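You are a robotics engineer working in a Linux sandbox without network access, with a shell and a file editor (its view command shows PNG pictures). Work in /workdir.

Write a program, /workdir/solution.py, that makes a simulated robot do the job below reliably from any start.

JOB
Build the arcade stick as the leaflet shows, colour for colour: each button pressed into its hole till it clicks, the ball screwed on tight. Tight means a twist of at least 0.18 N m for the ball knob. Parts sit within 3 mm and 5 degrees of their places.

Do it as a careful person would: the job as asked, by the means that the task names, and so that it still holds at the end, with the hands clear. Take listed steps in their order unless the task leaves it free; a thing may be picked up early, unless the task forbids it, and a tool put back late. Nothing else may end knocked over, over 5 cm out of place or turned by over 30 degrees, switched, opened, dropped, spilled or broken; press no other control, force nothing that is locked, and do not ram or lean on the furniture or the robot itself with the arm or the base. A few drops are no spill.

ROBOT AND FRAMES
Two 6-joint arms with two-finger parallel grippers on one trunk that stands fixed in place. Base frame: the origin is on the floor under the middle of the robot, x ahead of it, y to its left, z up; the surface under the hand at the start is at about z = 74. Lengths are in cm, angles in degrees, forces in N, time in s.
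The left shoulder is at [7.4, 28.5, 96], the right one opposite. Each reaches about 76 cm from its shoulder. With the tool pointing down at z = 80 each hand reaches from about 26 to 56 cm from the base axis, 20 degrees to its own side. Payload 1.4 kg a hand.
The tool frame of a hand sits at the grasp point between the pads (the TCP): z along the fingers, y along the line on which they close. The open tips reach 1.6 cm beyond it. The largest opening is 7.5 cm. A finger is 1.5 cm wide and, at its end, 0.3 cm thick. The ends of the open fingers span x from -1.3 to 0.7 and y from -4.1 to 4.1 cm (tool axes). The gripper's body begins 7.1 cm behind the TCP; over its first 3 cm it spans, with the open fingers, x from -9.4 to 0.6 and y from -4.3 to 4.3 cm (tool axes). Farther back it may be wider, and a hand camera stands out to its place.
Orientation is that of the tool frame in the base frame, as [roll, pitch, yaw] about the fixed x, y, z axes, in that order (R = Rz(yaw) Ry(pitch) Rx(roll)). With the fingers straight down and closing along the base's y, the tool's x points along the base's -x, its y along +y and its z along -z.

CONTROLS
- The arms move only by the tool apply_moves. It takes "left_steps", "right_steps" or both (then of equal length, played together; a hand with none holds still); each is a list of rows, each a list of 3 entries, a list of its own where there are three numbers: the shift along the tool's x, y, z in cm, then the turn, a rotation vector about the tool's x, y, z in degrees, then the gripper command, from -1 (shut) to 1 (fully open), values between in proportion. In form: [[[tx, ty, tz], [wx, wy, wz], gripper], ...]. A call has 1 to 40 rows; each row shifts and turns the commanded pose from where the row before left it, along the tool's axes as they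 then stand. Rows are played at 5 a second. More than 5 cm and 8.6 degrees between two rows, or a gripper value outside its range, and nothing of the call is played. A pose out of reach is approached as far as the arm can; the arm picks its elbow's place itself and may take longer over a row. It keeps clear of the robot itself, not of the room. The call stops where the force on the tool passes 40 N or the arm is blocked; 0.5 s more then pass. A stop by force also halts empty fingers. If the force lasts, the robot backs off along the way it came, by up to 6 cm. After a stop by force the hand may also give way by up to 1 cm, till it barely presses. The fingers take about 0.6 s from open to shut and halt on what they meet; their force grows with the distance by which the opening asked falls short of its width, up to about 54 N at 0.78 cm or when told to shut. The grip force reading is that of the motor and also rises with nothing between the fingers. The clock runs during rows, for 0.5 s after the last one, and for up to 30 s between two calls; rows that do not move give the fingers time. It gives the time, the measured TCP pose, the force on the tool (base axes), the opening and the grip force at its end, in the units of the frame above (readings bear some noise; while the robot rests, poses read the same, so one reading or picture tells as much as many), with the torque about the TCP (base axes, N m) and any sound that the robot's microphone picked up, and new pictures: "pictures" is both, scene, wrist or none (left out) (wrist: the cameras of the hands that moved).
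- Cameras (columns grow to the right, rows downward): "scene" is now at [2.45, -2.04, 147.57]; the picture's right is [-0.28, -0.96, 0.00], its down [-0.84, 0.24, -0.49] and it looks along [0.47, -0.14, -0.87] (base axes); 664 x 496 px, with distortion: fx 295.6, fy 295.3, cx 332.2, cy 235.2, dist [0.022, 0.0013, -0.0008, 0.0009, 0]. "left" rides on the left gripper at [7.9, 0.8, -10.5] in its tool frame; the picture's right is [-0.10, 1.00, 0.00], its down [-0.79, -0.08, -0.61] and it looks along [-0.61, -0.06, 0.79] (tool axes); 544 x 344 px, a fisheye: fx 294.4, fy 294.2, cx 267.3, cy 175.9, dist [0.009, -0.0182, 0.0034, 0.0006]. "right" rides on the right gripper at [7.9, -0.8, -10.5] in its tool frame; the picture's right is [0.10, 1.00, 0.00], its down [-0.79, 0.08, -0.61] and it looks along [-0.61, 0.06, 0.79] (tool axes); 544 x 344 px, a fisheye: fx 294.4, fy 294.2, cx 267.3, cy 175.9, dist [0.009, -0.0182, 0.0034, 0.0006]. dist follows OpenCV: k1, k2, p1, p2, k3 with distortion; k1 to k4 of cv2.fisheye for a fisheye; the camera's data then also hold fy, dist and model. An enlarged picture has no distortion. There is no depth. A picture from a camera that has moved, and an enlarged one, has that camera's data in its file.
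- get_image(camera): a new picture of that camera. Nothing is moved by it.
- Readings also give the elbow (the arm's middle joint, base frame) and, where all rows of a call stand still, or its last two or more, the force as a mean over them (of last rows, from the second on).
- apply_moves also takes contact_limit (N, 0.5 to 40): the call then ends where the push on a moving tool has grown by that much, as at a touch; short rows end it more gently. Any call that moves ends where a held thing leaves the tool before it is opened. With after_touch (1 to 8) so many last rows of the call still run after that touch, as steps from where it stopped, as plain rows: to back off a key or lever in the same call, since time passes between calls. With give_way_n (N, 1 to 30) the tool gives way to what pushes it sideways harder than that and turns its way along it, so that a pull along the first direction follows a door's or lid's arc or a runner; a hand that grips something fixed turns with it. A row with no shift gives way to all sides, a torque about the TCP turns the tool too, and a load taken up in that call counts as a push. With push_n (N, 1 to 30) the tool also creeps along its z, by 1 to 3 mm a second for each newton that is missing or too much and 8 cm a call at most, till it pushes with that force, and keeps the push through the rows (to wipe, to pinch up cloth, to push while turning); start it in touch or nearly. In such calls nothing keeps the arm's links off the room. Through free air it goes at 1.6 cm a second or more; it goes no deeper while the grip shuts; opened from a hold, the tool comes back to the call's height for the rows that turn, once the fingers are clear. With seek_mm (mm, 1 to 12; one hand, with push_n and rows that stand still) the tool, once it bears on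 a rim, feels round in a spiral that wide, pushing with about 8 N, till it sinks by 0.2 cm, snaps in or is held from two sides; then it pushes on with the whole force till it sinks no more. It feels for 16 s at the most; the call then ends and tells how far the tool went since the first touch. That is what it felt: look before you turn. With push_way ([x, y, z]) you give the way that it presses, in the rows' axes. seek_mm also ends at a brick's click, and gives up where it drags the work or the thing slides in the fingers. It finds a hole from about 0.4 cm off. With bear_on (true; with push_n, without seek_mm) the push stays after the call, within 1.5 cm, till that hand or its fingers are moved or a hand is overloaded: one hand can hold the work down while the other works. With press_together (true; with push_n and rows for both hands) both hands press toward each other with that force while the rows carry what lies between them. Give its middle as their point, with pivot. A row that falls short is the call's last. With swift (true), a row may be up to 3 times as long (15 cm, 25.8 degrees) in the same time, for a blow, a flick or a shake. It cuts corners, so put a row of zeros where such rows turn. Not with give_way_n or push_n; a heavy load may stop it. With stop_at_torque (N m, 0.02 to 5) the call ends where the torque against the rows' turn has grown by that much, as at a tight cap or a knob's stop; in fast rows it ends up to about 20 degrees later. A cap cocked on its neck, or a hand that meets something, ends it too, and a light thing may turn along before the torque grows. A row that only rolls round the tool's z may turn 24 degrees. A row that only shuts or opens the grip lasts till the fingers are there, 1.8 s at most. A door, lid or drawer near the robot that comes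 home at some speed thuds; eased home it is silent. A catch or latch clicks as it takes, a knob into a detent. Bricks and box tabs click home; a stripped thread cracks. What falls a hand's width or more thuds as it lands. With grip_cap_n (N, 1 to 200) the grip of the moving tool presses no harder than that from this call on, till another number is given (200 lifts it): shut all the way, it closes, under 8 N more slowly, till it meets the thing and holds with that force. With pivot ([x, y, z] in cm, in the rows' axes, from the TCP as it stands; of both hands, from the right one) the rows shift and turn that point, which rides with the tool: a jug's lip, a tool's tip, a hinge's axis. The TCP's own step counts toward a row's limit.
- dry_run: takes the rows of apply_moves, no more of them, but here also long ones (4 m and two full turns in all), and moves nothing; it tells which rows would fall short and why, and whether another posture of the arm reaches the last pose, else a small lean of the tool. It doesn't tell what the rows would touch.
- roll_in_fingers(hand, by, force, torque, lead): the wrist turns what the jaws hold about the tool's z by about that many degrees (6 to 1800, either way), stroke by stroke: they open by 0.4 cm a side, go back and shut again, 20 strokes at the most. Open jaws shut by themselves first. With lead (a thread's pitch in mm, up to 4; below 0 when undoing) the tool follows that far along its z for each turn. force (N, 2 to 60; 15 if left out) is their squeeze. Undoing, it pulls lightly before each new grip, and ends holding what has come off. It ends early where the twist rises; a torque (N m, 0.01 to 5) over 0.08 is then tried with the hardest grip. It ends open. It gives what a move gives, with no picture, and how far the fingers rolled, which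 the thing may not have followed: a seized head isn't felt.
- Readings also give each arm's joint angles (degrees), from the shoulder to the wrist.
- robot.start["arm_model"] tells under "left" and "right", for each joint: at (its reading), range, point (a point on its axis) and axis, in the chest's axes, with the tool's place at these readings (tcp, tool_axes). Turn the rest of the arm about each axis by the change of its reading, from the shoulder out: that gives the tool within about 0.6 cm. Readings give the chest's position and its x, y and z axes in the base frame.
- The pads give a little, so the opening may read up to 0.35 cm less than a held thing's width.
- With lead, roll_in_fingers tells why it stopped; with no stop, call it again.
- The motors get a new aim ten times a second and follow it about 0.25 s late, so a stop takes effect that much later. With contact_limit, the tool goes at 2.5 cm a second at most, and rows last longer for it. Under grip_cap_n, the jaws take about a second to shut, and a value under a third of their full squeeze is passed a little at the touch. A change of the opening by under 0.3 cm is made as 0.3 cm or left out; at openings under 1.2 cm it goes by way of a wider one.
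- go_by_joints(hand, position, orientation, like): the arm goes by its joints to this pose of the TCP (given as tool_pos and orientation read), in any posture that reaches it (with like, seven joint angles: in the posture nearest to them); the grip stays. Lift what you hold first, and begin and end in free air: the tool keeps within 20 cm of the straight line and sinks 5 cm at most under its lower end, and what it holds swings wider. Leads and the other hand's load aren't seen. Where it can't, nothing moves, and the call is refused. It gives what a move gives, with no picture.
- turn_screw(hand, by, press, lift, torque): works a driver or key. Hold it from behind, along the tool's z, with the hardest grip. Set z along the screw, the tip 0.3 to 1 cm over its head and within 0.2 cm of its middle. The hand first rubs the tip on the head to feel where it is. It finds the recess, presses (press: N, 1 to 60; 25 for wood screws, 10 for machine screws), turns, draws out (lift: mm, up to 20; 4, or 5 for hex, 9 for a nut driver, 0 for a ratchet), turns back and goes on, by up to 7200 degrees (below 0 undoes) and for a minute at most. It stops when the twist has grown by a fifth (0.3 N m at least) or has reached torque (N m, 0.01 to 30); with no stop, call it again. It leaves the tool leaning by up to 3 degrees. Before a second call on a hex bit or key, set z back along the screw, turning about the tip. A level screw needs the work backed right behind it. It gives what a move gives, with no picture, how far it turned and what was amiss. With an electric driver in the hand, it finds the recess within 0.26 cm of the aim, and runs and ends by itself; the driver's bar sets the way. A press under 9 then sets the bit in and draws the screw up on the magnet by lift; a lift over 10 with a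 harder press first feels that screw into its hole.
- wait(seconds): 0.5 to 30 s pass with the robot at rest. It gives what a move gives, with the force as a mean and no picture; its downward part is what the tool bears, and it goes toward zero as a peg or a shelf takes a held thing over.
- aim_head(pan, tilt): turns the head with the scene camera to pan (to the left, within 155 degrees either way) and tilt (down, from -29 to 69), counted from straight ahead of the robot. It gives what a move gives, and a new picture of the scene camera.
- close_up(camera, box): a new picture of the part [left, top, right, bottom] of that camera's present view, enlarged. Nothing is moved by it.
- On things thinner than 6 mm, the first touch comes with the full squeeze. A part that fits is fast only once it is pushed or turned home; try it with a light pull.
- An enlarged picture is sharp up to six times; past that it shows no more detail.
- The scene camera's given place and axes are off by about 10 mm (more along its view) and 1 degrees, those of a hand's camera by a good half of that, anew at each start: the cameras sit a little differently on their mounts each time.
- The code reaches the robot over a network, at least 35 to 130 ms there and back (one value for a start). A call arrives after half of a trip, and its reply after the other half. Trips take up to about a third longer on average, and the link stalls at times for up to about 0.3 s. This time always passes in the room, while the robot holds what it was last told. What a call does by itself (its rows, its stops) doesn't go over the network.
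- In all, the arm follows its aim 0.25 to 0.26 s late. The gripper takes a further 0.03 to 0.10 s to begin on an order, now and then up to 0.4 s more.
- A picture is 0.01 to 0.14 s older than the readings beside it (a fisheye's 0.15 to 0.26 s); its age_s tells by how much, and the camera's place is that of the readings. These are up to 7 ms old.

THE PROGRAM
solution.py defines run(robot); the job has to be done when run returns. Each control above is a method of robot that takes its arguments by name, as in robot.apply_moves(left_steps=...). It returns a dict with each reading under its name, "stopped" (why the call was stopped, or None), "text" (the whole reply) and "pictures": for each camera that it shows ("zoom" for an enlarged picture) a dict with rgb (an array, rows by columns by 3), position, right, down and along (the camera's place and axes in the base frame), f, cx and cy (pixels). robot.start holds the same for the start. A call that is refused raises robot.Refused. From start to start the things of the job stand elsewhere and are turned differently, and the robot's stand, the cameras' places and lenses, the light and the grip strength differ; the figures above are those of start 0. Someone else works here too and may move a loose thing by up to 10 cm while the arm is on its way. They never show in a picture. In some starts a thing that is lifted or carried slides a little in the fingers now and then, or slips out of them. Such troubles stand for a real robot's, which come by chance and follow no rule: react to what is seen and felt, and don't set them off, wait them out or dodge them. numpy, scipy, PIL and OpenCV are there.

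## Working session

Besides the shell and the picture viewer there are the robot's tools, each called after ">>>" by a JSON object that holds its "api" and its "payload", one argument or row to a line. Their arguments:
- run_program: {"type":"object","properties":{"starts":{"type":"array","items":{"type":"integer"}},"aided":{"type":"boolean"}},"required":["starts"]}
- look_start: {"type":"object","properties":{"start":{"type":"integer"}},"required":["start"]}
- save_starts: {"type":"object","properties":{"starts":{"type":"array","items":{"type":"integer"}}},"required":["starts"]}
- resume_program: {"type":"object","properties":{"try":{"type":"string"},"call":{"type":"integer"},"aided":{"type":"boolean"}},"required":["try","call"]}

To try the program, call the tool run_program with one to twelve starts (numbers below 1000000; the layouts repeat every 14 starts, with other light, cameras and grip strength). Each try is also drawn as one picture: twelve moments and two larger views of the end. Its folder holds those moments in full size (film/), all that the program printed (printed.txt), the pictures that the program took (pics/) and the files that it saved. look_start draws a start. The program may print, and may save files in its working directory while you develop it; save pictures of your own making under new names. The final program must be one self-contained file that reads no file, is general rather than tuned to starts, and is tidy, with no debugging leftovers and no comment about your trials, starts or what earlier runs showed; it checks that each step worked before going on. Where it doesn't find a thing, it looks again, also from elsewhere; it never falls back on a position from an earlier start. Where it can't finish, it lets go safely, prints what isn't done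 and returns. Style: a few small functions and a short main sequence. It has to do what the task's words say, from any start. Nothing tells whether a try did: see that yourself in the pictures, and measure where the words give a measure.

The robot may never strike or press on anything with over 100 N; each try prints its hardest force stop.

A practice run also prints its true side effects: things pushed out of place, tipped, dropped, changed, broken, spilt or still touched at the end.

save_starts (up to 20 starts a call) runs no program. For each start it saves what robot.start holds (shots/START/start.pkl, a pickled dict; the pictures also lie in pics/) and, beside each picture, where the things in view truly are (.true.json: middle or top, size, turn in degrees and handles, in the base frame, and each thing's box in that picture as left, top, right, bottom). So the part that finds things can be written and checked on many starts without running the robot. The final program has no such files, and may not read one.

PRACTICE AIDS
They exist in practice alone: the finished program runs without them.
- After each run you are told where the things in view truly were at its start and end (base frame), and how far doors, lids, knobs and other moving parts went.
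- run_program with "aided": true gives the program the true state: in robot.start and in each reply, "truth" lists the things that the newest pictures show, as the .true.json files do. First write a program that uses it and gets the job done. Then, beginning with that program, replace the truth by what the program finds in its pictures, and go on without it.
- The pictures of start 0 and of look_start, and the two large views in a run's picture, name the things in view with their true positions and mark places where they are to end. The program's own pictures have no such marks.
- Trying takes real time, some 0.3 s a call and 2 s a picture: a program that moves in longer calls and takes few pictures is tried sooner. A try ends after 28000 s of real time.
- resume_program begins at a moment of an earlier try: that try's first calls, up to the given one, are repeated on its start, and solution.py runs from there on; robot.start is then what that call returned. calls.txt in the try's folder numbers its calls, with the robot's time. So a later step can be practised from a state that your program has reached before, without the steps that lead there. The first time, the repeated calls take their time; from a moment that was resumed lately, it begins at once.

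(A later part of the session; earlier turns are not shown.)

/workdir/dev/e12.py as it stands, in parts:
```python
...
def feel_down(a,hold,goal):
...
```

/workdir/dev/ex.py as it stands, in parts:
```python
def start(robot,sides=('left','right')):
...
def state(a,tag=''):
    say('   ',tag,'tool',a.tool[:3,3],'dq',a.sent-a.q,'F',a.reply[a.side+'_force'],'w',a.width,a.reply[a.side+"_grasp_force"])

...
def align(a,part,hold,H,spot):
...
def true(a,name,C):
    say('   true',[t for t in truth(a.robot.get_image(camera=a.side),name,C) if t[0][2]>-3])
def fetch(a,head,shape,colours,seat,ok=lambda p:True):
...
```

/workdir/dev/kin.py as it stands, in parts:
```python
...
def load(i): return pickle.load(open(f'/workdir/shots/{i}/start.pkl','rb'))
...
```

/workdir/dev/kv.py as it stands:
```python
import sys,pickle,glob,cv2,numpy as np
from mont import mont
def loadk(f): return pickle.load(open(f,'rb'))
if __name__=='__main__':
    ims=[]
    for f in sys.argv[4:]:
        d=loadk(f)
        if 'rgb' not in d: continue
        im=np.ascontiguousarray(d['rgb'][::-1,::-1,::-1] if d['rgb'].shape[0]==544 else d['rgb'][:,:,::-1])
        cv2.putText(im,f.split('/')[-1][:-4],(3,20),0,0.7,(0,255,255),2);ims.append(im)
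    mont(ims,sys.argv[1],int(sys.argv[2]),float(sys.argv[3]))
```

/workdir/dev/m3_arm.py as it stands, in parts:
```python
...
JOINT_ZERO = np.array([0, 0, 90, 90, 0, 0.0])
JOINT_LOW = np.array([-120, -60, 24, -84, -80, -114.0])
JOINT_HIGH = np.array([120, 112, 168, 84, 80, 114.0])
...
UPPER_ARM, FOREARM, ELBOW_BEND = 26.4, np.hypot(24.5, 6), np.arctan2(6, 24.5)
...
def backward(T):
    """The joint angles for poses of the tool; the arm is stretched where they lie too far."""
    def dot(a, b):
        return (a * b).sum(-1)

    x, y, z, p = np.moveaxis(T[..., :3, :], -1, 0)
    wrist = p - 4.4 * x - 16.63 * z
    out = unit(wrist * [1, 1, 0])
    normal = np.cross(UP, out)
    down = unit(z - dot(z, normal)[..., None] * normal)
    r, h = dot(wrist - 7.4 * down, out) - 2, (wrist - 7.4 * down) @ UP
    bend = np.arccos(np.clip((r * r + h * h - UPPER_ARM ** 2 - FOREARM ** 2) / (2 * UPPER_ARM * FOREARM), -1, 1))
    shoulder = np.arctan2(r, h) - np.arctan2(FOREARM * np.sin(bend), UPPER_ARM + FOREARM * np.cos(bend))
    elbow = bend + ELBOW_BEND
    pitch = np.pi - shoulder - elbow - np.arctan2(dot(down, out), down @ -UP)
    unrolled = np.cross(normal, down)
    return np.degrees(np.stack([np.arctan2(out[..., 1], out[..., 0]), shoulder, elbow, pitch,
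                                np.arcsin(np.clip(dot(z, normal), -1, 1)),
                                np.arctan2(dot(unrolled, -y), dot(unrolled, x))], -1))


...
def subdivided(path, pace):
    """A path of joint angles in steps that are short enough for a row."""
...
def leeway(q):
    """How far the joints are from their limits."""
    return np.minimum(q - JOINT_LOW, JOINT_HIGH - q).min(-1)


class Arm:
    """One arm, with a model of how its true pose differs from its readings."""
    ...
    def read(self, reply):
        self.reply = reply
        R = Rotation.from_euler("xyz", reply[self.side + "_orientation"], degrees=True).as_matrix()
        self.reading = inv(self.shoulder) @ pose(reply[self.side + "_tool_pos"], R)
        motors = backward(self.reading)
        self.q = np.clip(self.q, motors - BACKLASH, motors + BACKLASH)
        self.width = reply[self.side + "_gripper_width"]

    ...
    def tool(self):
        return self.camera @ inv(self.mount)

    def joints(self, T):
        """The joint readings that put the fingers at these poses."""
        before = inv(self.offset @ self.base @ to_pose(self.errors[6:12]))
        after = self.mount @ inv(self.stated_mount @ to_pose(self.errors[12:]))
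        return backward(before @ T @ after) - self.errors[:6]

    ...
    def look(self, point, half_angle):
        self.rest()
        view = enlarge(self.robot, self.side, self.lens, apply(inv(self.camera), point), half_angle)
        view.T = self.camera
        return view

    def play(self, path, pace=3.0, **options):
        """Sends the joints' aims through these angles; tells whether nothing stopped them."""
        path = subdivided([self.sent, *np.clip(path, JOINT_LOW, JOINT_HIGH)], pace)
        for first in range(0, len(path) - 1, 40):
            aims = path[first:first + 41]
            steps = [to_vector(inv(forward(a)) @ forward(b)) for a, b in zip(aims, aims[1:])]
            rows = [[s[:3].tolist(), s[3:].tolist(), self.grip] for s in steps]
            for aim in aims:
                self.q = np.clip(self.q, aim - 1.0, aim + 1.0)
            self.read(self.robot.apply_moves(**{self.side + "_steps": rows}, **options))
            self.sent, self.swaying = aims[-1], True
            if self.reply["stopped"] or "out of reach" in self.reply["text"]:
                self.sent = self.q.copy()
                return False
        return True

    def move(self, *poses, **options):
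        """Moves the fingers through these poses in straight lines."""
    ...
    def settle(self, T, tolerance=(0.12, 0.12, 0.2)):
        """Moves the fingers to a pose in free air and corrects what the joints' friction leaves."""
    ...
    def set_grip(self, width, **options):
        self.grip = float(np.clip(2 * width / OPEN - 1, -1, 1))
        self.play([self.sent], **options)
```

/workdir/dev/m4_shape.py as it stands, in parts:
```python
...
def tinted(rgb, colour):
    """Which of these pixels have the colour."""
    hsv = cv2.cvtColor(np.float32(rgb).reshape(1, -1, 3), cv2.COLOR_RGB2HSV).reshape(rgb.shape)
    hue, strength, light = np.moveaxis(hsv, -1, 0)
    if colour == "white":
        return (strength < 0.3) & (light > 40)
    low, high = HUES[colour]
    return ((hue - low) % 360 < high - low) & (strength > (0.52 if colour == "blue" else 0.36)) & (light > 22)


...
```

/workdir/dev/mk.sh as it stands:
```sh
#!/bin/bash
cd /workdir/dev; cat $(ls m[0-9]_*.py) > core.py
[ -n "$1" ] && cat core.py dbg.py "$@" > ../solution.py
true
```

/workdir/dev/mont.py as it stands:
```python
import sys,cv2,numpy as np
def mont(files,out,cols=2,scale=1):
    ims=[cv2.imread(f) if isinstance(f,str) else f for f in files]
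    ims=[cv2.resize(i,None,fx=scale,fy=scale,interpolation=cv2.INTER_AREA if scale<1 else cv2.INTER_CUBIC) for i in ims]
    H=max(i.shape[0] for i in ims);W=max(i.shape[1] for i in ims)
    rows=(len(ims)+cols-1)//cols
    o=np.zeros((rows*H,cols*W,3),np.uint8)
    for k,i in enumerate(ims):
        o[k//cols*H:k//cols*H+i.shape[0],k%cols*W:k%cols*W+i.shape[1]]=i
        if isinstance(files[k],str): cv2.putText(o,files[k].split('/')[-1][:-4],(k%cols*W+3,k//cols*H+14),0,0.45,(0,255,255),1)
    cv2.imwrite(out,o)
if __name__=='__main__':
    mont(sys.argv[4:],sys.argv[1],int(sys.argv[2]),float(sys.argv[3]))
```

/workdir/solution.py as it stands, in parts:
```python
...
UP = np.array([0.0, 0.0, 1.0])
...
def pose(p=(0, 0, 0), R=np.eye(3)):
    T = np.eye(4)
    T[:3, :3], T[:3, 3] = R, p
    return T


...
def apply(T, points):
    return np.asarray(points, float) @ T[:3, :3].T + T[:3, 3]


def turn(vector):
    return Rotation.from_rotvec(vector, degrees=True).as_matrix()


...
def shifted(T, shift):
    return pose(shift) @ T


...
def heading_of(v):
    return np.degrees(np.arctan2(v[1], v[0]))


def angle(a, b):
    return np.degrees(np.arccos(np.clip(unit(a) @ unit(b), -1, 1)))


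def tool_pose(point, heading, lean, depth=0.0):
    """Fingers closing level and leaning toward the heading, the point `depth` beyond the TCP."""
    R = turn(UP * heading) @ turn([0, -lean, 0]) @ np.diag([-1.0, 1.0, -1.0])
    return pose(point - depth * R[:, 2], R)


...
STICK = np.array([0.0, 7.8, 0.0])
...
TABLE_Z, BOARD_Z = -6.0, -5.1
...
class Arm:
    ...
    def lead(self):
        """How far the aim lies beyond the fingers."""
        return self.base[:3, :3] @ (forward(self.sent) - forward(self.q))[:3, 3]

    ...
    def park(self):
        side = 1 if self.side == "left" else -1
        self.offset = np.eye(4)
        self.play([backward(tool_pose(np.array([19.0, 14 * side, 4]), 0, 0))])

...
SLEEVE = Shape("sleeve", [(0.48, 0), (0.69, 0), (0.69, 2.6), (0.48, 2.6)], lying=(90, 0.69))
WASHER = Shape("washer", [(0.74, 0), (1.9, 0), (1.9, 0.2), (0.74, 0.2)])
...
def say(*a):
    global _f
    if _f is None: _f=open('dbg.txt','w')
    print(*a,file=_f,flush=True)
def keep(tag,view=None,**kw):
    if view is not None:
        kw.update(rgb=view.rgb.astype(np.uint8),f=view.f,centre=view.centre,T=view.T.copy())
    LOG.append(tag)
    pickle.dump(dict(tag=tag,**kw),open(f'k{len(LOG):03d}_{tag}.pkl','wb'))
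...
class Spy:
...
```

```bash
cd /workdir; grep -v '^cal' runs/017*/dbg.txt | cut -c1-170
```

```text
   keys {'right_mean force', 'left_mean force'}
tips 0.8382352941176471 [ 0.52 -0.03 -0.02 -0.23  0.49  0.45]
tips 0.9705882352941176 [0.18 0.33 0.1  0.02 0.23 0.09]
lean 28 22.5 7.5 0.4121264466304748 1.2235514576298405
    settle 0 [-0.27 -0.08 -0.37]
  see green button 0.85 0.85 [-0.15  0.01  0.03] [ 0. -0.  1.]
    settle 1 [-0.05 -0.15 -0.12]
  see green button 0.75 0.75 [-0.01  0.   -0.02] [-0. -0.  1.]
    settle 0 [-0.04 -0.14 -0.11]
    grip tool [-22.9   -4.07  -2.93] dq [ 0.04  0.2   0.13  0.08 -0.15  0.01] F [-2.1, -2.0, 2.0] w 3.18 21.2
    settle 2 [-0.11 -0.04 -0.32]
  panel 358 [-0.06 -0.   -0.07] [ 0.04  0.11 -0.08]
  see green button 0.71 0.73 [-0.24 -0.05 -0.18] [ 0.   -0.01  1.  ]
    settle 1 [-0.01  0.07 -0.21]
  panel 354 [-0.03  0.02  0.  ] [-0.    0.03  0.04]
     n 0 r 0 foot [-0.03 -0.02  1.6 ] lead [ 0.04  0.12 -0.5 ] Fz -0.2 21.8
     n 1 r 0 foot [0.13 0.01 1.65] lead [-0.08  0.11 -0.79] Fz 0.5 21.3
     n 2 r 0 foot [0.22 0.08 1.44] lead [-0.24  0.03 -0.82] Fz 2.3 21.7
     n 3 r 0 foot [-0.19  0.07  0.71] lead [-0.01 -0.02 -0.35] Fz 0.7 21.6
     n 4 r 0 foot [-0.14  0.08  0.66] lead [ 0.07 -0.08 -0.55] Fz 0.3 21.1
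     n 5 r 0 foot [-0.02  0.05  0.55] lead [ 0.05 -0.11 -0.69] Fz 1.0 21.3
     n 6 r 0 foot [0.   0.04 0.55] lead [ 0.05 -0.14 -0.94] Fz 2.4 21.0
     n 7 r 0 foot [-0.    0.04  0.54] lead [ 0.05 -0.17 -1.18] Fz 4.1 21.4
     n 8 r 0 foot [-0.    0.04  0.51] lead [ 0.05 -0.2  -1.4 ] Fz 3.2 21.6
     n 9 r 0 foot [-0.    0.04  0.5 ] lead [ 0.05 -0.23 -1.64] Fz 5.6 21.2
     n 10 r 0 foot [-0.01  0.04  0.49] lead [ 0.07 -0.25 -1.88] Fz 6.9 21.1
     n 11 r 0 foot [-0.03  0.03  0.47] lead [ 0.09 -0.27 -2.11] Fz 6.7 21.5
     n 12 r 0.1 foot [-0.02  0.03  0.48] lead [ 0.1  -0.3  -2.12] Fz 6.8 21.9
     n 13 r 0.2 foot [-0.02  0.03  0.5 ] lead [ 0.12 -0.32 -2.14] Fz 5.4 20.8
     n 14 r 0.3 foot [0.02 0.04 0.52] lead [ 0.09 -0.35 -2.16] Fz 6.7 21.0
     n 15 r 0.4 foot [0.01 0.03 0.5 ] lead [ 0.08 -0.37 -2.14] Fz 6.5 21.5
     n 16 r 0.5 foot [ 0.    0.02 -0.58] lead [ 0.06 -0.4  -1.07] Fz 4.7 21.0
    in tool [ 2.61 -6.47  1.69] dq [-0.42  0.32  1.9  -2.43  0.06 -0.08] F [5.3, 1.1, 4.7] w 3.18 21.0
    open tool [ 2.91 -6.44  1.77] dq [-0.36  0.4   1.68 -1.49 -0.06 -0.07] F [2.8, 0.9, 2.6] w 3.98 0.0
  panel 348 [-0.02  0.02 -0.07] [0.04 0.17 0.01]
  see green button 0.56 0.64 [-0.16  0.01  0.22] [ 0.01 -0.    1.  ]
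   keys {'taken'}
   true [(array([ 2.8, -6.5, -0.6]), 0, 162.0)]
    settle 0 [-0.01 -0.06 -0.15]
   !! 105 apply_moves ['heard: snap']
   keys {'heard'}
    f12 tool [ 1.91 -6.6   2.22] dq [-0.07  4.28  2.84  2.88  0.26  0.14] F [-0.2, -0.3, 12.5] w 0.0 41.5
lean 24 37.5 7.5 0.37388130063274905 1.209002942752674
    settle 0 [-0.17 -0.36 -0.45]
  see white button 0.87 0.98 [-0.22  0.06  0.07] [ 0. -0.  1.]
    settle 1 [ 0.   -0.03 -0.09]
  see white button 0.8 1.0 [-0.01 -0.02 -0.04] [ 0. -0.  1.]
    settle 0 [ 0.03 -0.02 -0.1 ]
    grip tool [-25.48   3.38  -2.87] dq [ 0.12  0.25  0.21 -0.25 -0.22  0.28] F [-1.3, -3.1, 1.9] w 3.2 21.3
    settle 1 [ 0.07 -0.22 -0.1 ]
  panel 305 [-0.13  0.02 -0.06] [ 0.    0.06 -0.14]
  see white button 0.63 0.98 [-0.07 -0.05 -0.2 ] [0.01 0.01 1.  ]
    settle 3 [0.03 0.08 0.27]
  panel 294 [0.04 0.05 0.01] [0.05 0.03 0.01]
     n 0 r 0 foot [ 0.02 -0.05  1.13] lead [-0.13 -0.26 -0.46] Fz 1.0 21.4
     n 1 r 0 foot [-0.06 -0.06  0.84] lead [-0.07 -0.21 -0.42] Fz 0.8 21.3
     n 2 r 0 foot [ 0.04 -0.04  0.87] lead [-0.12 -0.18 -0.69] Fz 0.9 21.2
     n 3 r 0 foot [ 0.12 -0.03  0.72] lead [-0.22 -0.16 -0.79] Fz 0.9 21.5
     n 4 r 0 foot [-0.02 -0.06  0.37] lead [-0.17 -0.12 -0.69] Fz 1.9 21.8
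     n 5 r 0 foot [-0.07 -0.04  0.12] lead [-0.11 -0.1  -0.69] Fz 1.3 21.7
     n 6 r 0 foot [-0.03 -0.03 -0.04] lead [-0.1  -0.08 -0.78] Fz 1.0 21.0
    in tool [  1.62 -10.2    2.27] dq [-0.14  0.86  0.05 -0.31  0.22  0.04] F [-5.6, -0.6, 1.0] w 3.2 21.0
    open tool [  1.62 -10.2    2.24] dq [-0.14  0.74  0.22 -0.47  0.22  0.04] F [-2.1, -0.1, 1.3] w 4.0 0.1
  panel 319 [-0.06 -0.02 -0.04] [-0.03  0.08  0.05]
  see white button 0.68 0.98 [-0.1  -0.06  0.22] [0. 0. 1.]
   true [(array([ 2.8, -6.5, -0.7]), 0, 162.0), (array([  2.1, -10.2,  -0.6]), 0, 166.0)]
    settle 2 [ 0.02 -0.01 -0.29]
   !! 150 apply_moves ['heard: snap']
    f5 tool [  1.45 -10.21   2.39] dq [ 0.06  2.36 -0.35  1.8  -0.24  0.13] F [-5.8, -0.6, 1.9] w 0.0 42.1
Traceback (most recent call last):
  File "solution.py", line 970, in run
    spot=STICK+UP*top;part,hold,H=fetch(a,head,shape,(colour,),STICK+UP*low,lambda p:p[1]>-10);hold,tool_for=align(a,part,hold,H,spot)
                                  ~~~~~^^^^^^^^^^^^^^^^^^^^^^^^^^^^^^^^^^^^^^^^^^^^^^^^^^^^^^^
  File "solution.py", line 933, in fetch
    part.T=pose(part.T[:3,3]);G,H=plan(a,part,seat,blobs);hold=pick(a,part,G)
                ^^^^
UnboundLocalError: cannot access local variable 'part' where it is not associated with a value

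lean 36 -22.5 -37.5 1.719482448058641 0.9199648782310398
    settle 0 [-0.29 -0.02 -0.66]
  see orange washer 0.95 0.94 [-0.15  0.08 -0.04] [ 0.   -0.01  1.  ]
    settle 2 [-0.03  0.05 -0.11]
  see orange washer 0.79 0.89 [-0.05 -0.11 -0.  ] [-0.   -0.01  1.  ]
    settle 0 [ 0.03 -0.1  -0.09]
    grip tool [-7.42 24.39 -3.22] dq [-0.15  0.26 -0.43  0.35  0.2  -0.24] F [-1.8, 1.2, 0.0] w 3.55 20.8
   !! 178 apply_moves ['stopped in row 3 (left hand): the arm was blocked (hand on something outside); the commanded pose is now the measured one']
   keys {'stopped in row 3 (left hand)', 'stops so far'}
   !! 180 apply_moves ['stopped in row 3 (left hand): the arm was blocked (hand on something outside); the commanded pose is now the measured one']
   !! 183 apply_moves ['stopped in row 3 (left hand): the arm was blocked (hand on something outside); the commanded pose is now the measured one']
   !! 186 apply_moves ['stopped in row 3 (left hand): the arm was blocked (hand on something outside); the commanded pose is now the measured one']
    settle 13 [ 2.55 -1.7   4.86]
  panel 277 [0.33 0.17 0.02] [-0.02 -0.11  0.37]
  see orange washer 0.13 0.71 [ 0.24  0.17 -0.6 ] [ 0.15 -0.11  0.98]
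Traceback (most recent call last):
  File "solution.py", line 970, in run
    spot=STICK+UP*top;part,hold,H=fetch(a,head,shape,(colour,),STICK+UP*low,lambda p:p[1]>-10);hold,tool_for=align(a,part,hold,H,spot)
                                                                                                             ~~~~~^^^^^^^^^^^^^^^^^^^^
  File "solution.py", line 921, in align
    part.T=a.tool@hold;v=a.look(part.middle,12);T=see(v,part,.6,doubt=5 if part.shape is not BALL else .1);hold=inv(a.tool)@T
                                                                                                                ~~~~~~~~~~~^~
ValueError: matmul: Input operand 1 does not have enough dimensions (has 0, gufunc core with signature (n?,k),(k,m?)->(n?,m?) requires 1)

lean 36 0.0 22.5 1.0279771529647976 0.3805004002177209
    settle 1 [-0.39 -0.   -0.01]
  see blue ball 0.89 0.76 [-0.16 -0.12  0.1 ] [-0.01  0.01  1.  ]
    settle 4 [ 0.06 -0.05  0.1 ]
  see blue ball 0.79 0.57 [-0.01  0.03 -0.05] [-0.    0.01  1.  ]
    settle 2 [-0.08 -0.04 -0.01]
    grip tool [-22.7  -15.74  -3.93] dq [-0.07 -0.1   1.19 -0.53  0.08 -0.19] F [-0.8, -1.4, 0.9] w 3.33 21.1
    settle 2 [0.02 0.08 0.45]
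  panel 204 [-0.07 -0.05 -0.1 ] [-0.17  0.32  0.05]
  see blue ball 0.66 0.82 [-0.06 -0.04 -0.02] [0.01 0.01 1.  ]
    settle 6 [-0.07  0.01 -0.11]
  panel 198 [ 0.01 -0.02 -0.03] [ 0.01 -0.03 -0.05]
   ball [ 0.07 -0.03  0.69] [-0.54  0.2   0.54]
   ball [ 0.04 -0.01  0.7 ] [-0.56  0.2   0.28]
   ball [-0.1  -0.08  0.34] [-0.45  0.27  0.38]
   ball [ 0.03 -0.01  0.41] [-0.5   0.27  0.07]
   ball [0.08 0.04 0.34] [-0.57  0.22 -0.1 ]
   ball [-0.01 -0.    0.05] [-0.54  0.24 -0.06]
   ball [0.08 0.05 0.06] [-0.61  0.18 -0.32]
   ball [ 0.06  0.04 -0.07] [-0.65  0.16 -0.44]
   ball [ 0.07  0.04 -0.08] [-0.69  0.13 -0.67]
   ball [-0.    0.01 -0.34] [-0.67  0.13 -0.66]
   true [(array([0. , 7.8, 4.7]), 0, -118.0)]
```

```bash
cd /workdir; sed -n '195,225p' runs/017_start0/calls.txt | cut -c1-160; cd dev; python3 kv.py /tmp/a.png 4 0.75 $(ls ../runs/017_start0/k*.pkl | tail -9)
```

```text
195 227.0 s apply_moves
196 227.8 s apply_moves
197 228.8 s apply_moves
198 228.8 s close_up
199 230.2 s apply_moves
200 231.0 s apply_moves
201 231.8 s apply_moves
202 232.6 s apply_moves
203 233.3 s apply_moves
204 234.3 s apply_moves
205 234.3 s close_up
206 235.2 s apply_moves
207 236.0 s apply_moves
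208 236.8 s apply_moves
209 238.6 s apply_moves
210 240.9 s apply_moves
211 244.3 s apply_moves
212 245.5 s apply_moves
213 246.3 s apply_moves
214 247.1 s apply_moves
215 248.0 s apply_moves
216 248.1 s close_up
217 248.6 s close_up
218 249.5 s apply_moves
219 250.3 s apply_moves
220 251.0 s apply_moves
221 251.8 s apply_moves
222 252.6 s apply_moves
223 253.3 s apply_moves
224 254.1 s apply_moves
225 255.1 s apply_moves
```

View /tmp/a.png

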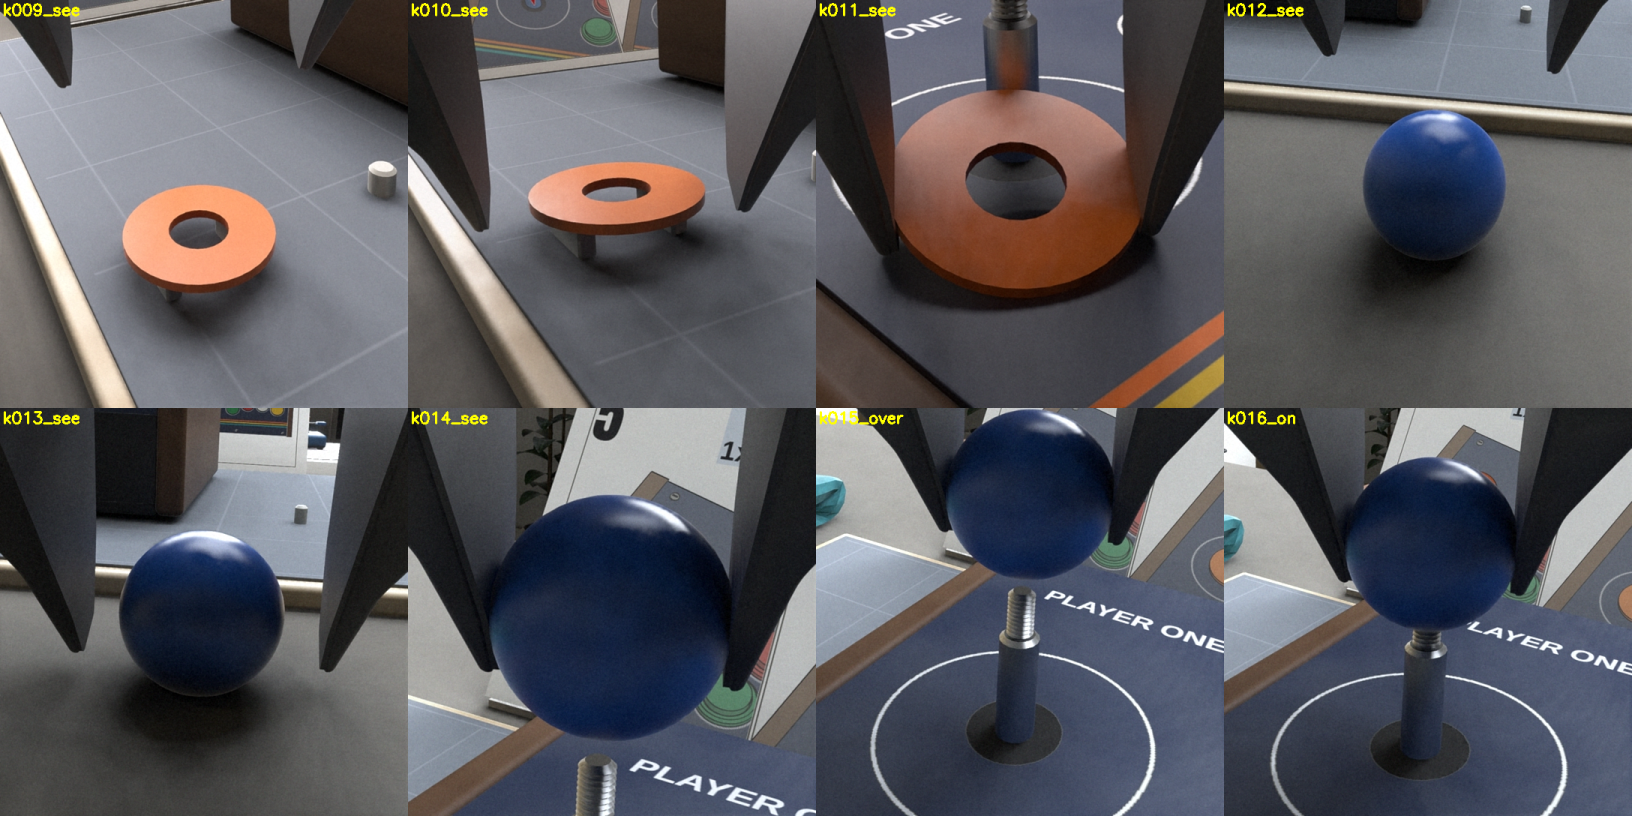

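```bash
cd /workdir; sed -n '168,194p' runs/017_start0/calls.txt | cut -c1-160 | tr '\n' ';'; ls runs/017_start0/film
```

```text
168 189.3 s apply_moves;169 191.1 s apply_moves;170 192.7 s apply_moves;171 195.5 s apply_moves;172 196.8 s apply_moves;173 197.6 s apply_moves;174 198.6 s apply_moves;175 199.8 s apply_moves;176 201.4 s apply_moves;177 202.7 s apply_moves;178 204.1 s apply_moves;179 205.4 s apply_moves;180 207.1 s apply_moves;181 208.3 s apply_moves;182 209.6 s apply_moves;183 211.3 s apply_moves;184 212.5 s apply_moves;185 213.7 s apply_moves;186 215.2 s apply_moves;187 216.1 s apply_moves;188 216.2 s close_up;189 216.6 s close_up;190 221.4 s apply_moves;191 221.4 s close_up;192 221.8 s close_up;193 223.1 s apply_moves;194 225.6 s apply_moves;00_0s.png
01_14s.png
02_31s.png
03_54s.png
04_73s.png
05_90s.png
06_107s.png
07_131s.png
08_155s.png
09_193s.png
10_227s.png
11_265s.png
```

View /workdir/runs/017_start0/film.png

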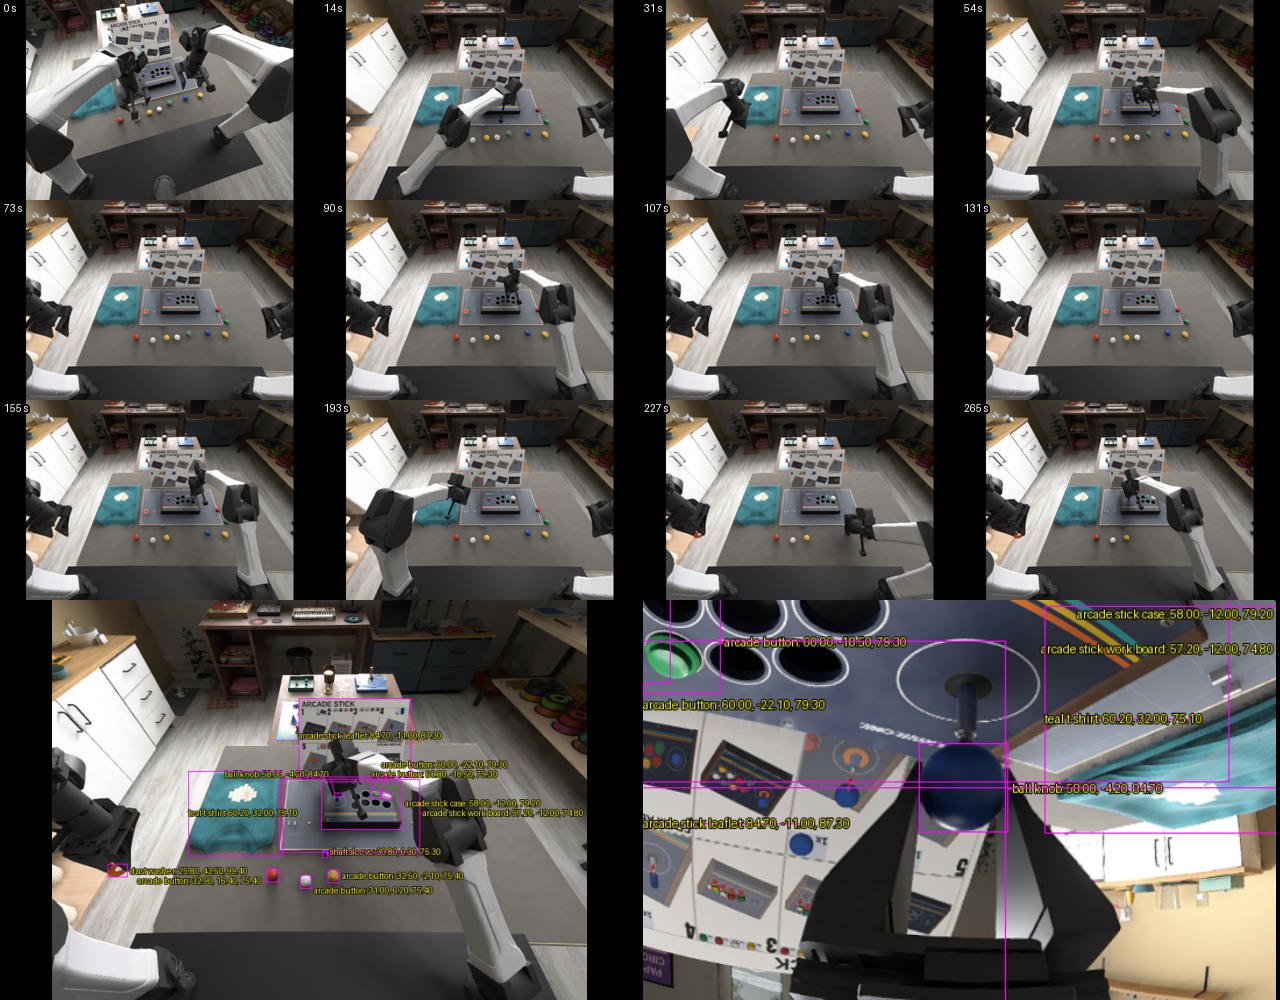

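```bash
cd /workdir/dev; python3 - <<'EOF'
import cv2,numpy as np
im=cv2.imread('../runs/014_start0/pics/238_zoom.png')
c=im[232:264,232:264];hsv=cv2.cvtColor(np.float32(c[:,:,::-1]),cv2.COLOR_RGB2HSV)
np.set_printoptions(linewidth=200)
print(np.int32(hsv[8:26:2,9:24,1]*100));print(np.int32(hsv[8:26:2,9:24,0]))
print('board',cv2.cvtColor(np.float32(im[200:205,300:305,::-1]),cv2.COLOR_RGB2HSV).mean((0,1)),'panel',cv2.cvtColor(np.float32(im[88:92,350:355,::-1]),cv2.COLOR_RGB2HSV).mean((0,1)))
cv2.imwrite('/tmp/a.png',cv2.resize(c,None,fx=10,fy=10,interpolation=cv2.INTER_NEAREST))
EOF
```

```text
[[ 18  16  14   8   3   5   7   8   6   3   5  12  16  17  18]
 [ 23  19  24  24  28  34  45  49  40  29  22  25  23  14  31]
 [ 10  28  29  31  50 100 100 100 100  60  35  26  26  13   6]
 [  7  27  29  32  46  94 100 100 100  56  35  26  25  12   6]
 [  4  14  37  33  30  33  37  37  35  30  30  34  20   3   8]
 [  5   7  22  50  59  52  46  45  47  54  54  30  11   4   8]
 [  7   4  18  38  46  50  50  50  51  48  45  26   8   4   8]
 [  8   1  14  36  46  45  50  47  47  49  40  20   7   4   9]
 [  8   7   3   8  22  39  42  44  39  32  14   4   6   7   9]]
[[ 33  32  28  16 325 261 248 240 240 270  16  28  32  33  36]
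 [ 20 273 233 230 226 226 226 225 223 223 223 222 230  17  26]
 [240 224 223 223 225 232 227 227 226 222 220 222 223 234 348]
 [250 225 223 223 223 222 231 234 226 220 220 222 225 234  10]
 [  0 226 223 222 219 217 218 219 219 218 219 220 227 300  22]
 [ 12 274 225 221 219 218 220 221 220 220 221 222 230  15  22]
 [ 17 270 230 222 218 218 221 224 223 222 219 220 240 348  20]
 [ 37   0 234 222 217 218 219 220 219 220 225 233 270   0  24]
 [ 22   8 320 250 229 225 226 230 236 222 229 270  17  22  27]]
board [2.2892000e+02 5.6234904e-02 9.1239998e+01] panel [2.3105334e+02 1.4362623e-01 1.4339999e+02]
```

```bash
cd /workdir/dev; python3 - <<'EOF'
s=open('m3_arm.py').read()
old=s[s.index("    bend = np.arccos("):s.index("    shoulder = np.arctan2(r, h)")]
s=s.replace(old,"""    bend = np.arccos(np.clip((r * r + h * h - UPPER_ARM ** 2 - FOREARM ** 2) / (2 * UPPER_ARM * FOREARM), -1, 0.98))
""")
s=s.replace("JOINT_LOW = np.array([-120, -60, 24, -84, -80, -114.0])","JOINT_LOW = np.array([-120, -60, 36, -84, -80, -114.0])")
s=s.replace("path = subdivided([self.sent, *np.clip(path, JOINT_LOW, JOINT_HIGH)], pace)","path = subdivided([self.sent, *path], pace)")
open('m3_arm.py','w').write(s)
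s=open('m4_shape.py').read().replace('(strength > (0.52 if colour == "blue" else 0.36))','(strength > 0.36)');open('m4_shape.py','w').write(s)
EOF
cat >> ex.py <<'EOF'
def restore(robot,f):
    d=pickle.load(open('/workdir/runs/'+f,'rb'));arms={}
    for s,v in d['arms'].items():
        a=Arm.__new__(Arm);a.__dict__.update(v);a.robot=robot;a.lens=robot.get_image(camera=s)['pictures'][s];a.read(robot.wait(seconds=.5));arms[s]=a
    return arms,d
EOF
cat > e13.py <<'EOF'
def run(robot):
    C=np.array([58,-12,80.]);robot=Spy(robot)
    arms,d=restore(robot,'017_start0/k017_arm.pkl');a=arms['right'];hold=d['hold']
    def tq(): return (a.reply['right_wrist_torque'][2],a.reply['right_force'])
    centre=apply(a.tool@hold,UP*1.58);say(centre);true(a,'ball',C)
    h=heading_of(a.tool[:3,2]);lean=angle(a.tool[:3,2],-UP);T0=a.tool
    a.play([a.joints(pose(STICK+UP*(centre[2]-1))@pose(R=turn(UP*k))@shifted(T0,-centre)) for k in np.arange(-5,-41,-5)])
    say('first',apply(a.tool@hold,UP*1.58),tq());true(a,'ball',C)
    a.set_grip(4.6);true(a,'ball',C)
    z=centre[2];lean=48
    H=np.arange(100,-60,-5.);ok=leeway(a.joints(np.array([tool_pose(STICK+UP*z,h,lean,.6) for h in H])))>3;H=H[ok];H=H[abs(H-H.mean())<=45];say(H)
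    for n in range(45):
        a.move(*[tool_pose(STICK+UP*z,h,lean,.6) for h in H[::-1]]);a.settle(tool_pose(STICK+UP*z,H[0],lean,.6),(.25,.25,.3))
        a.set_grip(0,grip_cap_n=25);p0=apply(a.tool,UP*.6);t0=tq()
        half=len(H)//2;out=[]
        for hs in (H[1:half],H[half:]):
            a.play([a.joints(tool_pose(STICK+UP*(p0[2]-.6),h,lean,.6)) for h in hs],pace=4);out.append((round(heading_of(a.tool[:3,1])-90-hs[-1],1),tq()[0]))
        say(n,p0,apply(a.tool,UP*.6),t0[0],out,a.width,tq()[1])
        a.set_grip(4.6)
        if n%3==0 or abs(out[-1][1])>.25: true(a,'ball',C)
        if abs(out[-1][1])>.45: break
    keep('end',a.look(STICK+UP*3.5,16));a.move(shifted(a.tool,UP*5))
EOF
./mk.sh ex.py e13.py; python3 -m py_compile ../solution.py && echo ok; tail -3 ../runs/017_start0/calls.txt
```

```text
ok
238 264.4 s apply_moves
239 264.4 s close_up
240 264.5 s get_image
```

>>> {"api": "resume_program", "payload": {
  "try": "017_start0",
  "call": 240,
  "aided": true
}}

```text
start 0: the program ran to its end; ended at 784 s after 316 calls; force stops 0; side effects: arcade washer is still touched; picture: runs/018_start0/film.png
truly, at the start (base frame, cm): arcade stick case middle [58.0, -12.0, 79.2], turned -90.0 degrees; shaft sleeve middle [39.8, 0.3, 75.3], turned -46.0 degrees; dust washer middle [51.2, 12.0, 75.8], turned -90.0 degrees; arcade button middle [52.1, -38.9, 76.3], turned -165.0 degrees; arcade button middle [32.5, -2.1, 75.4], turned -154.0 degrees; arcade button middle [35.3, -16.0, 75.4], turned 177.0 degrees; arcade button middle [32.7, -8.4, 75.4], turned -164.0 degrees; arcade button middle [43.4, -42.2, 75.4], turned -12.0 degrees; arcade button middle [32.9, 16.4, 75.4], turned -71.0 degrees; arcade button middle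 [31.0, 6.2, 75.4], turned 93.0 degrees; arcade button middle [34.7, -37.7, 75.4], turned 161.0 degrees; ball knob middle [35.6, -27.7, 75.7], turned -142.0 degrees; arcade stick work board middle [57.2, -12.0, 74.8], turned -90.0 degrees
truly, at the end (base frame, cm): arcade stick case middle [58.2, -11.9, 79.2], turned -90.0 degrees; shaft sleeve middle [39.8, 0.3, 75.3], turned -46.0 degrees; dust washer middle [25.6, 43.6, 99.5], turned -70.0 degrees; arcade button middle [52.2, -38.8, 76.3], turned -165.0 degrees; arcade button middle [32.5, -2.1, 75.4], turned -154.0 degrees; arcade button middle [61.0, -18.4, 79.3], turned 162.0 degrees; arcade button middle [60.2, -22.1, 79.3], turned 165.0 degrees; arcade button middle [43.4, -42.2, 75.4], turned -12.0 degrees; arcade button middle [32.9, 16.4, 75.4], turned -71.0 degrees; arcade button middle [31.0, 6.2, 75.4], turned 93.0 degrees; arcade button middle [34.7, -37.7, 75.4], turned 161.0 degrees; ball knob middle [58.3, -4.1, 84.1], turned -119.0 degrees; arcade stick work board middle [57.4, -12.0, 74.8], turned -90.0 degrees; arcade stick leaflet middle [84.7, -11.0, 87.3], turned -90.0 degrees; teal t-shirt middle [60.2, 32.0, 75.1], its own corners (two of the hem, then the upper outer ends) [[44.5, 27.4, 74.9], [44.5, 36.6, 75.0], [54.7, 42.0, 75.0], [54.7, 21.9, 75.0]], the middle of its top edge [41.9, 32.0, 74.2], 28% lying open
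```

```bash
cd /workdir; cat runs/018*/dbg.txt | cut -c1-170
```

```text
[-0.    7.82  4.72]
   true [(array([0. , 7.8, 4.7]), 0, -118.0)]
   keys {"right joints allow a turn about the tool's z of"}
first [-0.61  7.2   3.29] (0.05, [7.8, 5.0, 1.8])
   true [(array([0. , 7.8, 4.7]), 0, -157.0)]
   true [(array([0. , 7.8, 4.7]), 0, -157.0)]
[ 70.  65.  60.  55.  50.  45.  40.  35.  30.  25.  20.  15.  10.   5.   0.  -5. -10. -15.]
    settle 1 [-0.16 -0.08  0.29]
0 [0.01 7.86 4.21] [0.12 7.64 4.14] -0.11 [(np.float64(0.9), 0.17), (np.float64(-0.0), 0.03)] 3.35 [-9.9, -7.4, 2.0]
   true [(array([0. , 7.8, 4.7]), 0, 132.0)]
    settle 4 [-0.1   0.03  0.29]
1 [-0.02  7.78  4.41] [0.02 7.74 4.31] 0.01 [(np.float64(0.7), 0.11), (np.float64(0.4), 0.14)] 3.35 [-12.9, -10.2, 1.7]
    settle 1 [-0.2   0.12  0.28]
2 [-0.07  7.68  4.34] [0.06 7.55 4.25] -0.05 [(np.float64(0.6), 0.14), (np.float64(-0.0), 0.06)] 3.32 [-9.7, -5.8, 0.1]
    settle 7 [-0.19  0.03 -0.12]
3 [0.03 7.73 4.54] [0.13 7.62 4.45] 0.0 [(np.float64(0.5), 0.1), (np.float64(0.1), 0.08)] 3.29 [-11.0, -7.6, 1.5]
   true [(array([0.1, 7.8, 4.6]), 0, -119.0)]
    settle 5 [-0.04  0.09  0.24]
4 [-0.06  7.75  4.45] [0.08 7.59 4.37] 0.01 [(np.float64(0.5), 0.14), (np.float64(0.2), 0.14)] 3.31 [-11.6, -7.6, 1.2]
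    settle 7 [-0.1   0.05  0.  ]
5 [0.01 7.79 4.7 ] [0.18 7.58 4.58] 0.04 [(np.float64(1.0), 0.13), (np.float64(0.5), 0.05)] 3.35 [-9.0, -6.7, 0.7]
    settle 5 [-0.08  0.13  0.22]
6 [-0.03  7.69  4.51] [0.09 7.57 4.44] 0.06 [(np.float64(0.7), 0.04), (np.float64(0.4), 0.12)] 3.35 [-9.7, -6.1, 2.7]
   true [(array([0.1, 7.8, 4.6]), 0, -11.0)]
    settle 6 [-0.08  0.11  0.19]
7 [0.02 7.76 4.89] [0.15 7.6  4.82] 0.04 [(np.float64(0.8), 0.14), (np.float64(0.3), 0.09)] 3.3 [-8.2, -4.5, 1.3]
    settle 7 [-0.   -0.03  0.01]
8 [0.   7.89 4.76] [0.13 7.67 4.64] 0.11 [(np.float64(1.0), 0.13), (np.float64(0.7), 0.11)] 3.27 [-14.0, -9.3, 1.4]
    settle 7 [-0.1  -0.04 -0.27]
9 [0.08 7.86 5.22] [0.25 7.54 5.2 ] -0.02 [(np.float64(1.1), 0.16), (np.float64(0.5), 0.08)] 3.3 [-9.2, -5.4, 1.7]
   true [(array([0.1, 7.8, 4.5]), 0, 98.0)]
    settle 7 [0.06 0.01 0.16]
10 [0.01 7.8  4.6 ] [0.16 7.52 4.43] 0.07 [(np.float64(1.2), 0.1), (np.float64(0.6), 0.14)] 3.35 [-13.0, -7.9, 0.8]
    settle 5 [-0.11 -0.04  0.13]
11 [0.01 7.81 4.6 ] [0.17 7.6  4.44] 0.04 [(np.float64(1.1), 0.12), (np.float64(0.9), 0.11)] 3.35 [-14.0, -9.0, 1.6]
    settle 6 [-0.06 -0.02  0.08]
12 [0.04 7.83 4.71] [0.17 7.55 4.62] 0.01 [(np.float64(1.0), 0.15), (np.float64(0.7), 0.02)] 3.28 [-7.6, -5.2, 1.5]
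   true [(array([0.1, 7.8, 4.4]), 0, -152.0)]
    settle 6 [-0.03 -0.02  0.15]
13 [-0.05  7.8   4.63] [0.09 7.61 4.52] 0.02 [(np.float64(1.4), 0.13), (np.float64(0.5), 0.07)] 3.28 [-9.3, -6.5, 0.5]
    settle 2 [-0.22  0.15  0.29]
14 [-0.04  7.67  4.25] [0.07 7.54 4.2 ] 0.1 [(np.float64(1.5), 0.13), (np.float64(0.6), 0.08)] 3.32 [-13.0, -7.9, 1.8]
    settle 6 [-0.08 -0.03  0.05]
15 [-0.08  7.83  4.73] [0.09 7.55 4.6 ] 0.01 [(np.float64(1.4), 0.14), (np.float64(0.9), 0.14)] 3.35 [-11.6, -6.8, 1.1]
   true [(array([0.2, 7.8, 4.4]), 0, -46.0)]
    settle 2 [-0.23  0.09  0.1 ]
16 [-0.06  7.85  4.35] [0.11 7.6  4.32] 0.0 [(np.float64(1.8), 0.15), (np.float64(1.3), 0.08)] 3.35 [-6.1, -3.7, 1.7]
    settle 6 [-0.02 -0.02  0.05]
17 [-0.06  7.83  4.81] [0.06 7.63 4.7 ] 0.01 [(np.float64(1.8), 0.18), (np.float64(1.5), 0.06)] 3.27 [-9.8, -5.6, 1.1]
    settle 2 [-0.24  0.15  0.29]
18 [-0.08  7.8   4.4 ] [0.03 7.71 4.37] 0.0 [(np.float64(1.5), 0.16), (np.float64(1.3), 0.1)] 3.29 [-4.3, -3.0, 0.1]
   true [(array([0.2, 7.9, 4.3]), 0, 65.0)]
    settle 6 [0.07 0.04 0.28]
19 [-0.09  7.82  4.81] [-0.    7.71  4.72] 0.06 [(np.float64(1.9), 0.16), (np.float64(1.4), 0.1)] 3.35 [0.1, 1.4, 2.1]
    settle 7 [ 0.01 -0.09 -0.04]
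20 [-0.04  7.89  4.77] [0.05 7.72 4.69] 0.03 [(np.float64(1.7), 0.17), (np.float64(1.2), 0.16)] 3.35 [-13.7, -8.5, 0.9]
    settle 6 [0.   0.03 0.17]
21 [-0.08  7.81  4.72] [-0.    7.7   4.64] 0.03 [(np.float64(2.1), 0.16), (np.float64(1.2), 0.03)] 3.29 [-8.8, -4.2, 2.2]
   true [(array([0.2, 7.9, 4.2]), 0, 179.0)]
    settle 7 [-0.01  0.    0.06]
22 [-0.07  7.76  4.8 ] [-0.05  7.76  4.67] 0.09 [(np.float64(1.9), 0.13), (np.float64(1.9), 0.15)] 3.27 [-13.6, -9.1, 0.6]
    settle 7 [-0.03 -0.03  0.01]
23 [-0.05  7.86  4.95] [0.02 7.81 4.85] 0.06 [(np.float64(2.0), 0.11), (np.float64(1.5), 0.11)] 3.34 [-11.0, -4.7, 1.7]
    settle 7 [-0.06 -0.03 -0.16]
24 [-0.01  7.83  4.9 ] [0.03 7.83 4.82] 0.01 [(np.float64(2.1), 0.16), (np.float64(1.4), 0.07)] 3.35 [-15.4, -8.1, 2.0]
   true [(array([0.2, 7.9, 4.1]), 0, -71.0)]
    settle 6 [0.03 0.04 0.21]
25 [0.01 7.83 4.89] [0.61 7.73 4.79] 0.01 [(np.float64(2.7), 0.24), (np.float64(3.2), 0.5)] 3.26 [-8.4, -6.2, 0.8]
   true [(array([0.3, 7.9, 4.1]), 0, -119.0)]
```

```bash
cd /workdir/dev; python3 - <<'EOF'
s=open('e12.py').read()
head=s[:s.index("def run(robot):")]
open('ex.py','a').write(head)
EOF
cat > e14.py <<'EOF'
def run(robot):
    C=np.array([t for t in robot.start['truth'] if 'case' in t['name']][0]['centre'],float);C[2]=80
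    robot=Spy(robot)
    arms,head=start(robot)
    a=arms['left']
    for shape,colour,top,low in ((SLEEVE,'blue',3.5,1.2),(WASHER,'orange',3.5,1.2)):
      try:
        spot=STICK+UP*top;part,hold,H=fetch(a,head,shape,(colour,),STICK+UP*low,lambda p:p[1]>-10);hold,tool_for=align(a,part,hold,H,spot)
        keep('over',a.look(STICK+UP*3.5,16))
        feel_down(a,hold,STICK+UP*low)
        keep('in',a.look(STICK+UP*2,16));true(a,shape.name,C)
        a.set_grip(2*shape.radius+1);state(a,'open');a.move(shifted(a.tool,UP*3));keep('released',a.look(STICK+UP*2,16));true(a,shape.name,C)
        a.move(shifted(a.tool,UP*5));a.park()
      except Exception: say(traceback.format_exc());a.park()
    a=arms['right'];a.set_grip(4)
    P=np.array([26,14,74])-C
    for lean,roll in ((58,0),(70,0),(85,0),(70,30),(70,-30),(80,55),(80,-55)):
        f=lambda z:tool_pose(P+UP*z,65,lean)@pose(R=turn(UP*roll))
        say(lean,roll,a.joints(f(12)),a.joints(f(4)))
        if leeway(a.joints(f(4)))<0: continue
        a.play([a.joints(f(14))]);a.move(f(10))
        for z in np.arange(9,-3,-.7):
            a.move(f(z))
            if a.lead[2]<-1.8: break
        say('  touch',a.tool[2,3]-TABLE_Z,'n',-a.tool[2,:3],a.reply['right_force'])
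        if roll in(0,55): keep('head',head.look(apply(a.tool,[5,0,-8]),12))
        a.move(f(14))
    a.park()
EOF
./mk.sh ex.py e14.py; python3 -m py_compile ../solution.py && echo ok
```

```text
ok
```

>>> {"api": "run_program", "payload": {
  "starts": [0],
  "aided": true
}}

```text
start 0: the program ran to its end; ended at 264 s after 249 calls; force stops 1, the hardest at 40 N; side effects: none; picture: runs/019_start0/film.png
truly, at the start (base frame, cm): arcade stick case middle [58.0, -12.0, 79.2], turned -90.0 degrees; shaft sleeve middle [39.8, 0.3, 75.3], turned -46.0 degrees; dust washer middle [51.2, 12.0, 75.8], turned -90.0 degrees; arcade button middle [52.1, -38.9, 76.3], turned -165.0 degrees; arcade button middle [32.5, -2.1, 75.4], turned -154.0 degrees; arcade button middle [35.3, -16.0, 75.4], turned 177.0 degrees; arcade button middle [32.7, -8.4, 75.4], turned -164.0 degrees; arcade button middle [43.4, -42.2, 75.4], turned -12.0 degrees; arcade button middle [32.9, 16.4, 75.4], turned -71.0 degrees; arcade button middle [31.0, 6.2, 75.4], turned 93.0 degrees; arcade button middle [34.7, -37.7, 75.4], turned 161.0 degrees; ball knob middle [35.6, -27.7, 75.7], turned -142.0 degrees; arcade stick work board middle [57.2, -12.0, 74.8], turned -90.0 degrees
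truly, at the end (base frame, cm): arcade stick case middle [58.0, -12.0, 79.2], turned -90.0 degrees; shaft sleeve middle [58.0, -4.2, 81.2], turned -54.0 degrees; dust washer middle [59.1, -4.4, 81.7], turned -119.0 degrees; arcade button middle [52.1, -38.9, 76.3], turned -165.0 degrees; arcade button middle [32.5, -2.1, 75.4], turned -154.0 degrees; arcade button middle [35.3, -16.0, 75.4], turned 177.0 degrees; arcade button middle [32.7, -8.4, 75.4], turned -164.0 degrees; arcade button middle [43.4, -42.2, 75.4], turned -12.0 degrees; arcade button middle [32.9, 16.4, 75.4], turned -71.0 degrees; arcade button middle [31.0, 6.2, 75.4], turned 93.0 degrees; arcade button middle [34.7, -37.7, 75.4], turned 161.0 degrees; ball knob middle [35.6, -27.7, 75.7], turned -142.0 degrees; teal t-shirt middle [60.2, 32.0, 75.1], its own corners (two of the hem, then the upper outer ends) [[44.5, 27.4, 74.9], [44.5, 36.6, 75.0], [54.7, 42.0, 75.0], [54.7, 21.9, 75.0]], the middle of its top edge [41.9, 32.0, 74.2], 28% lying open
```

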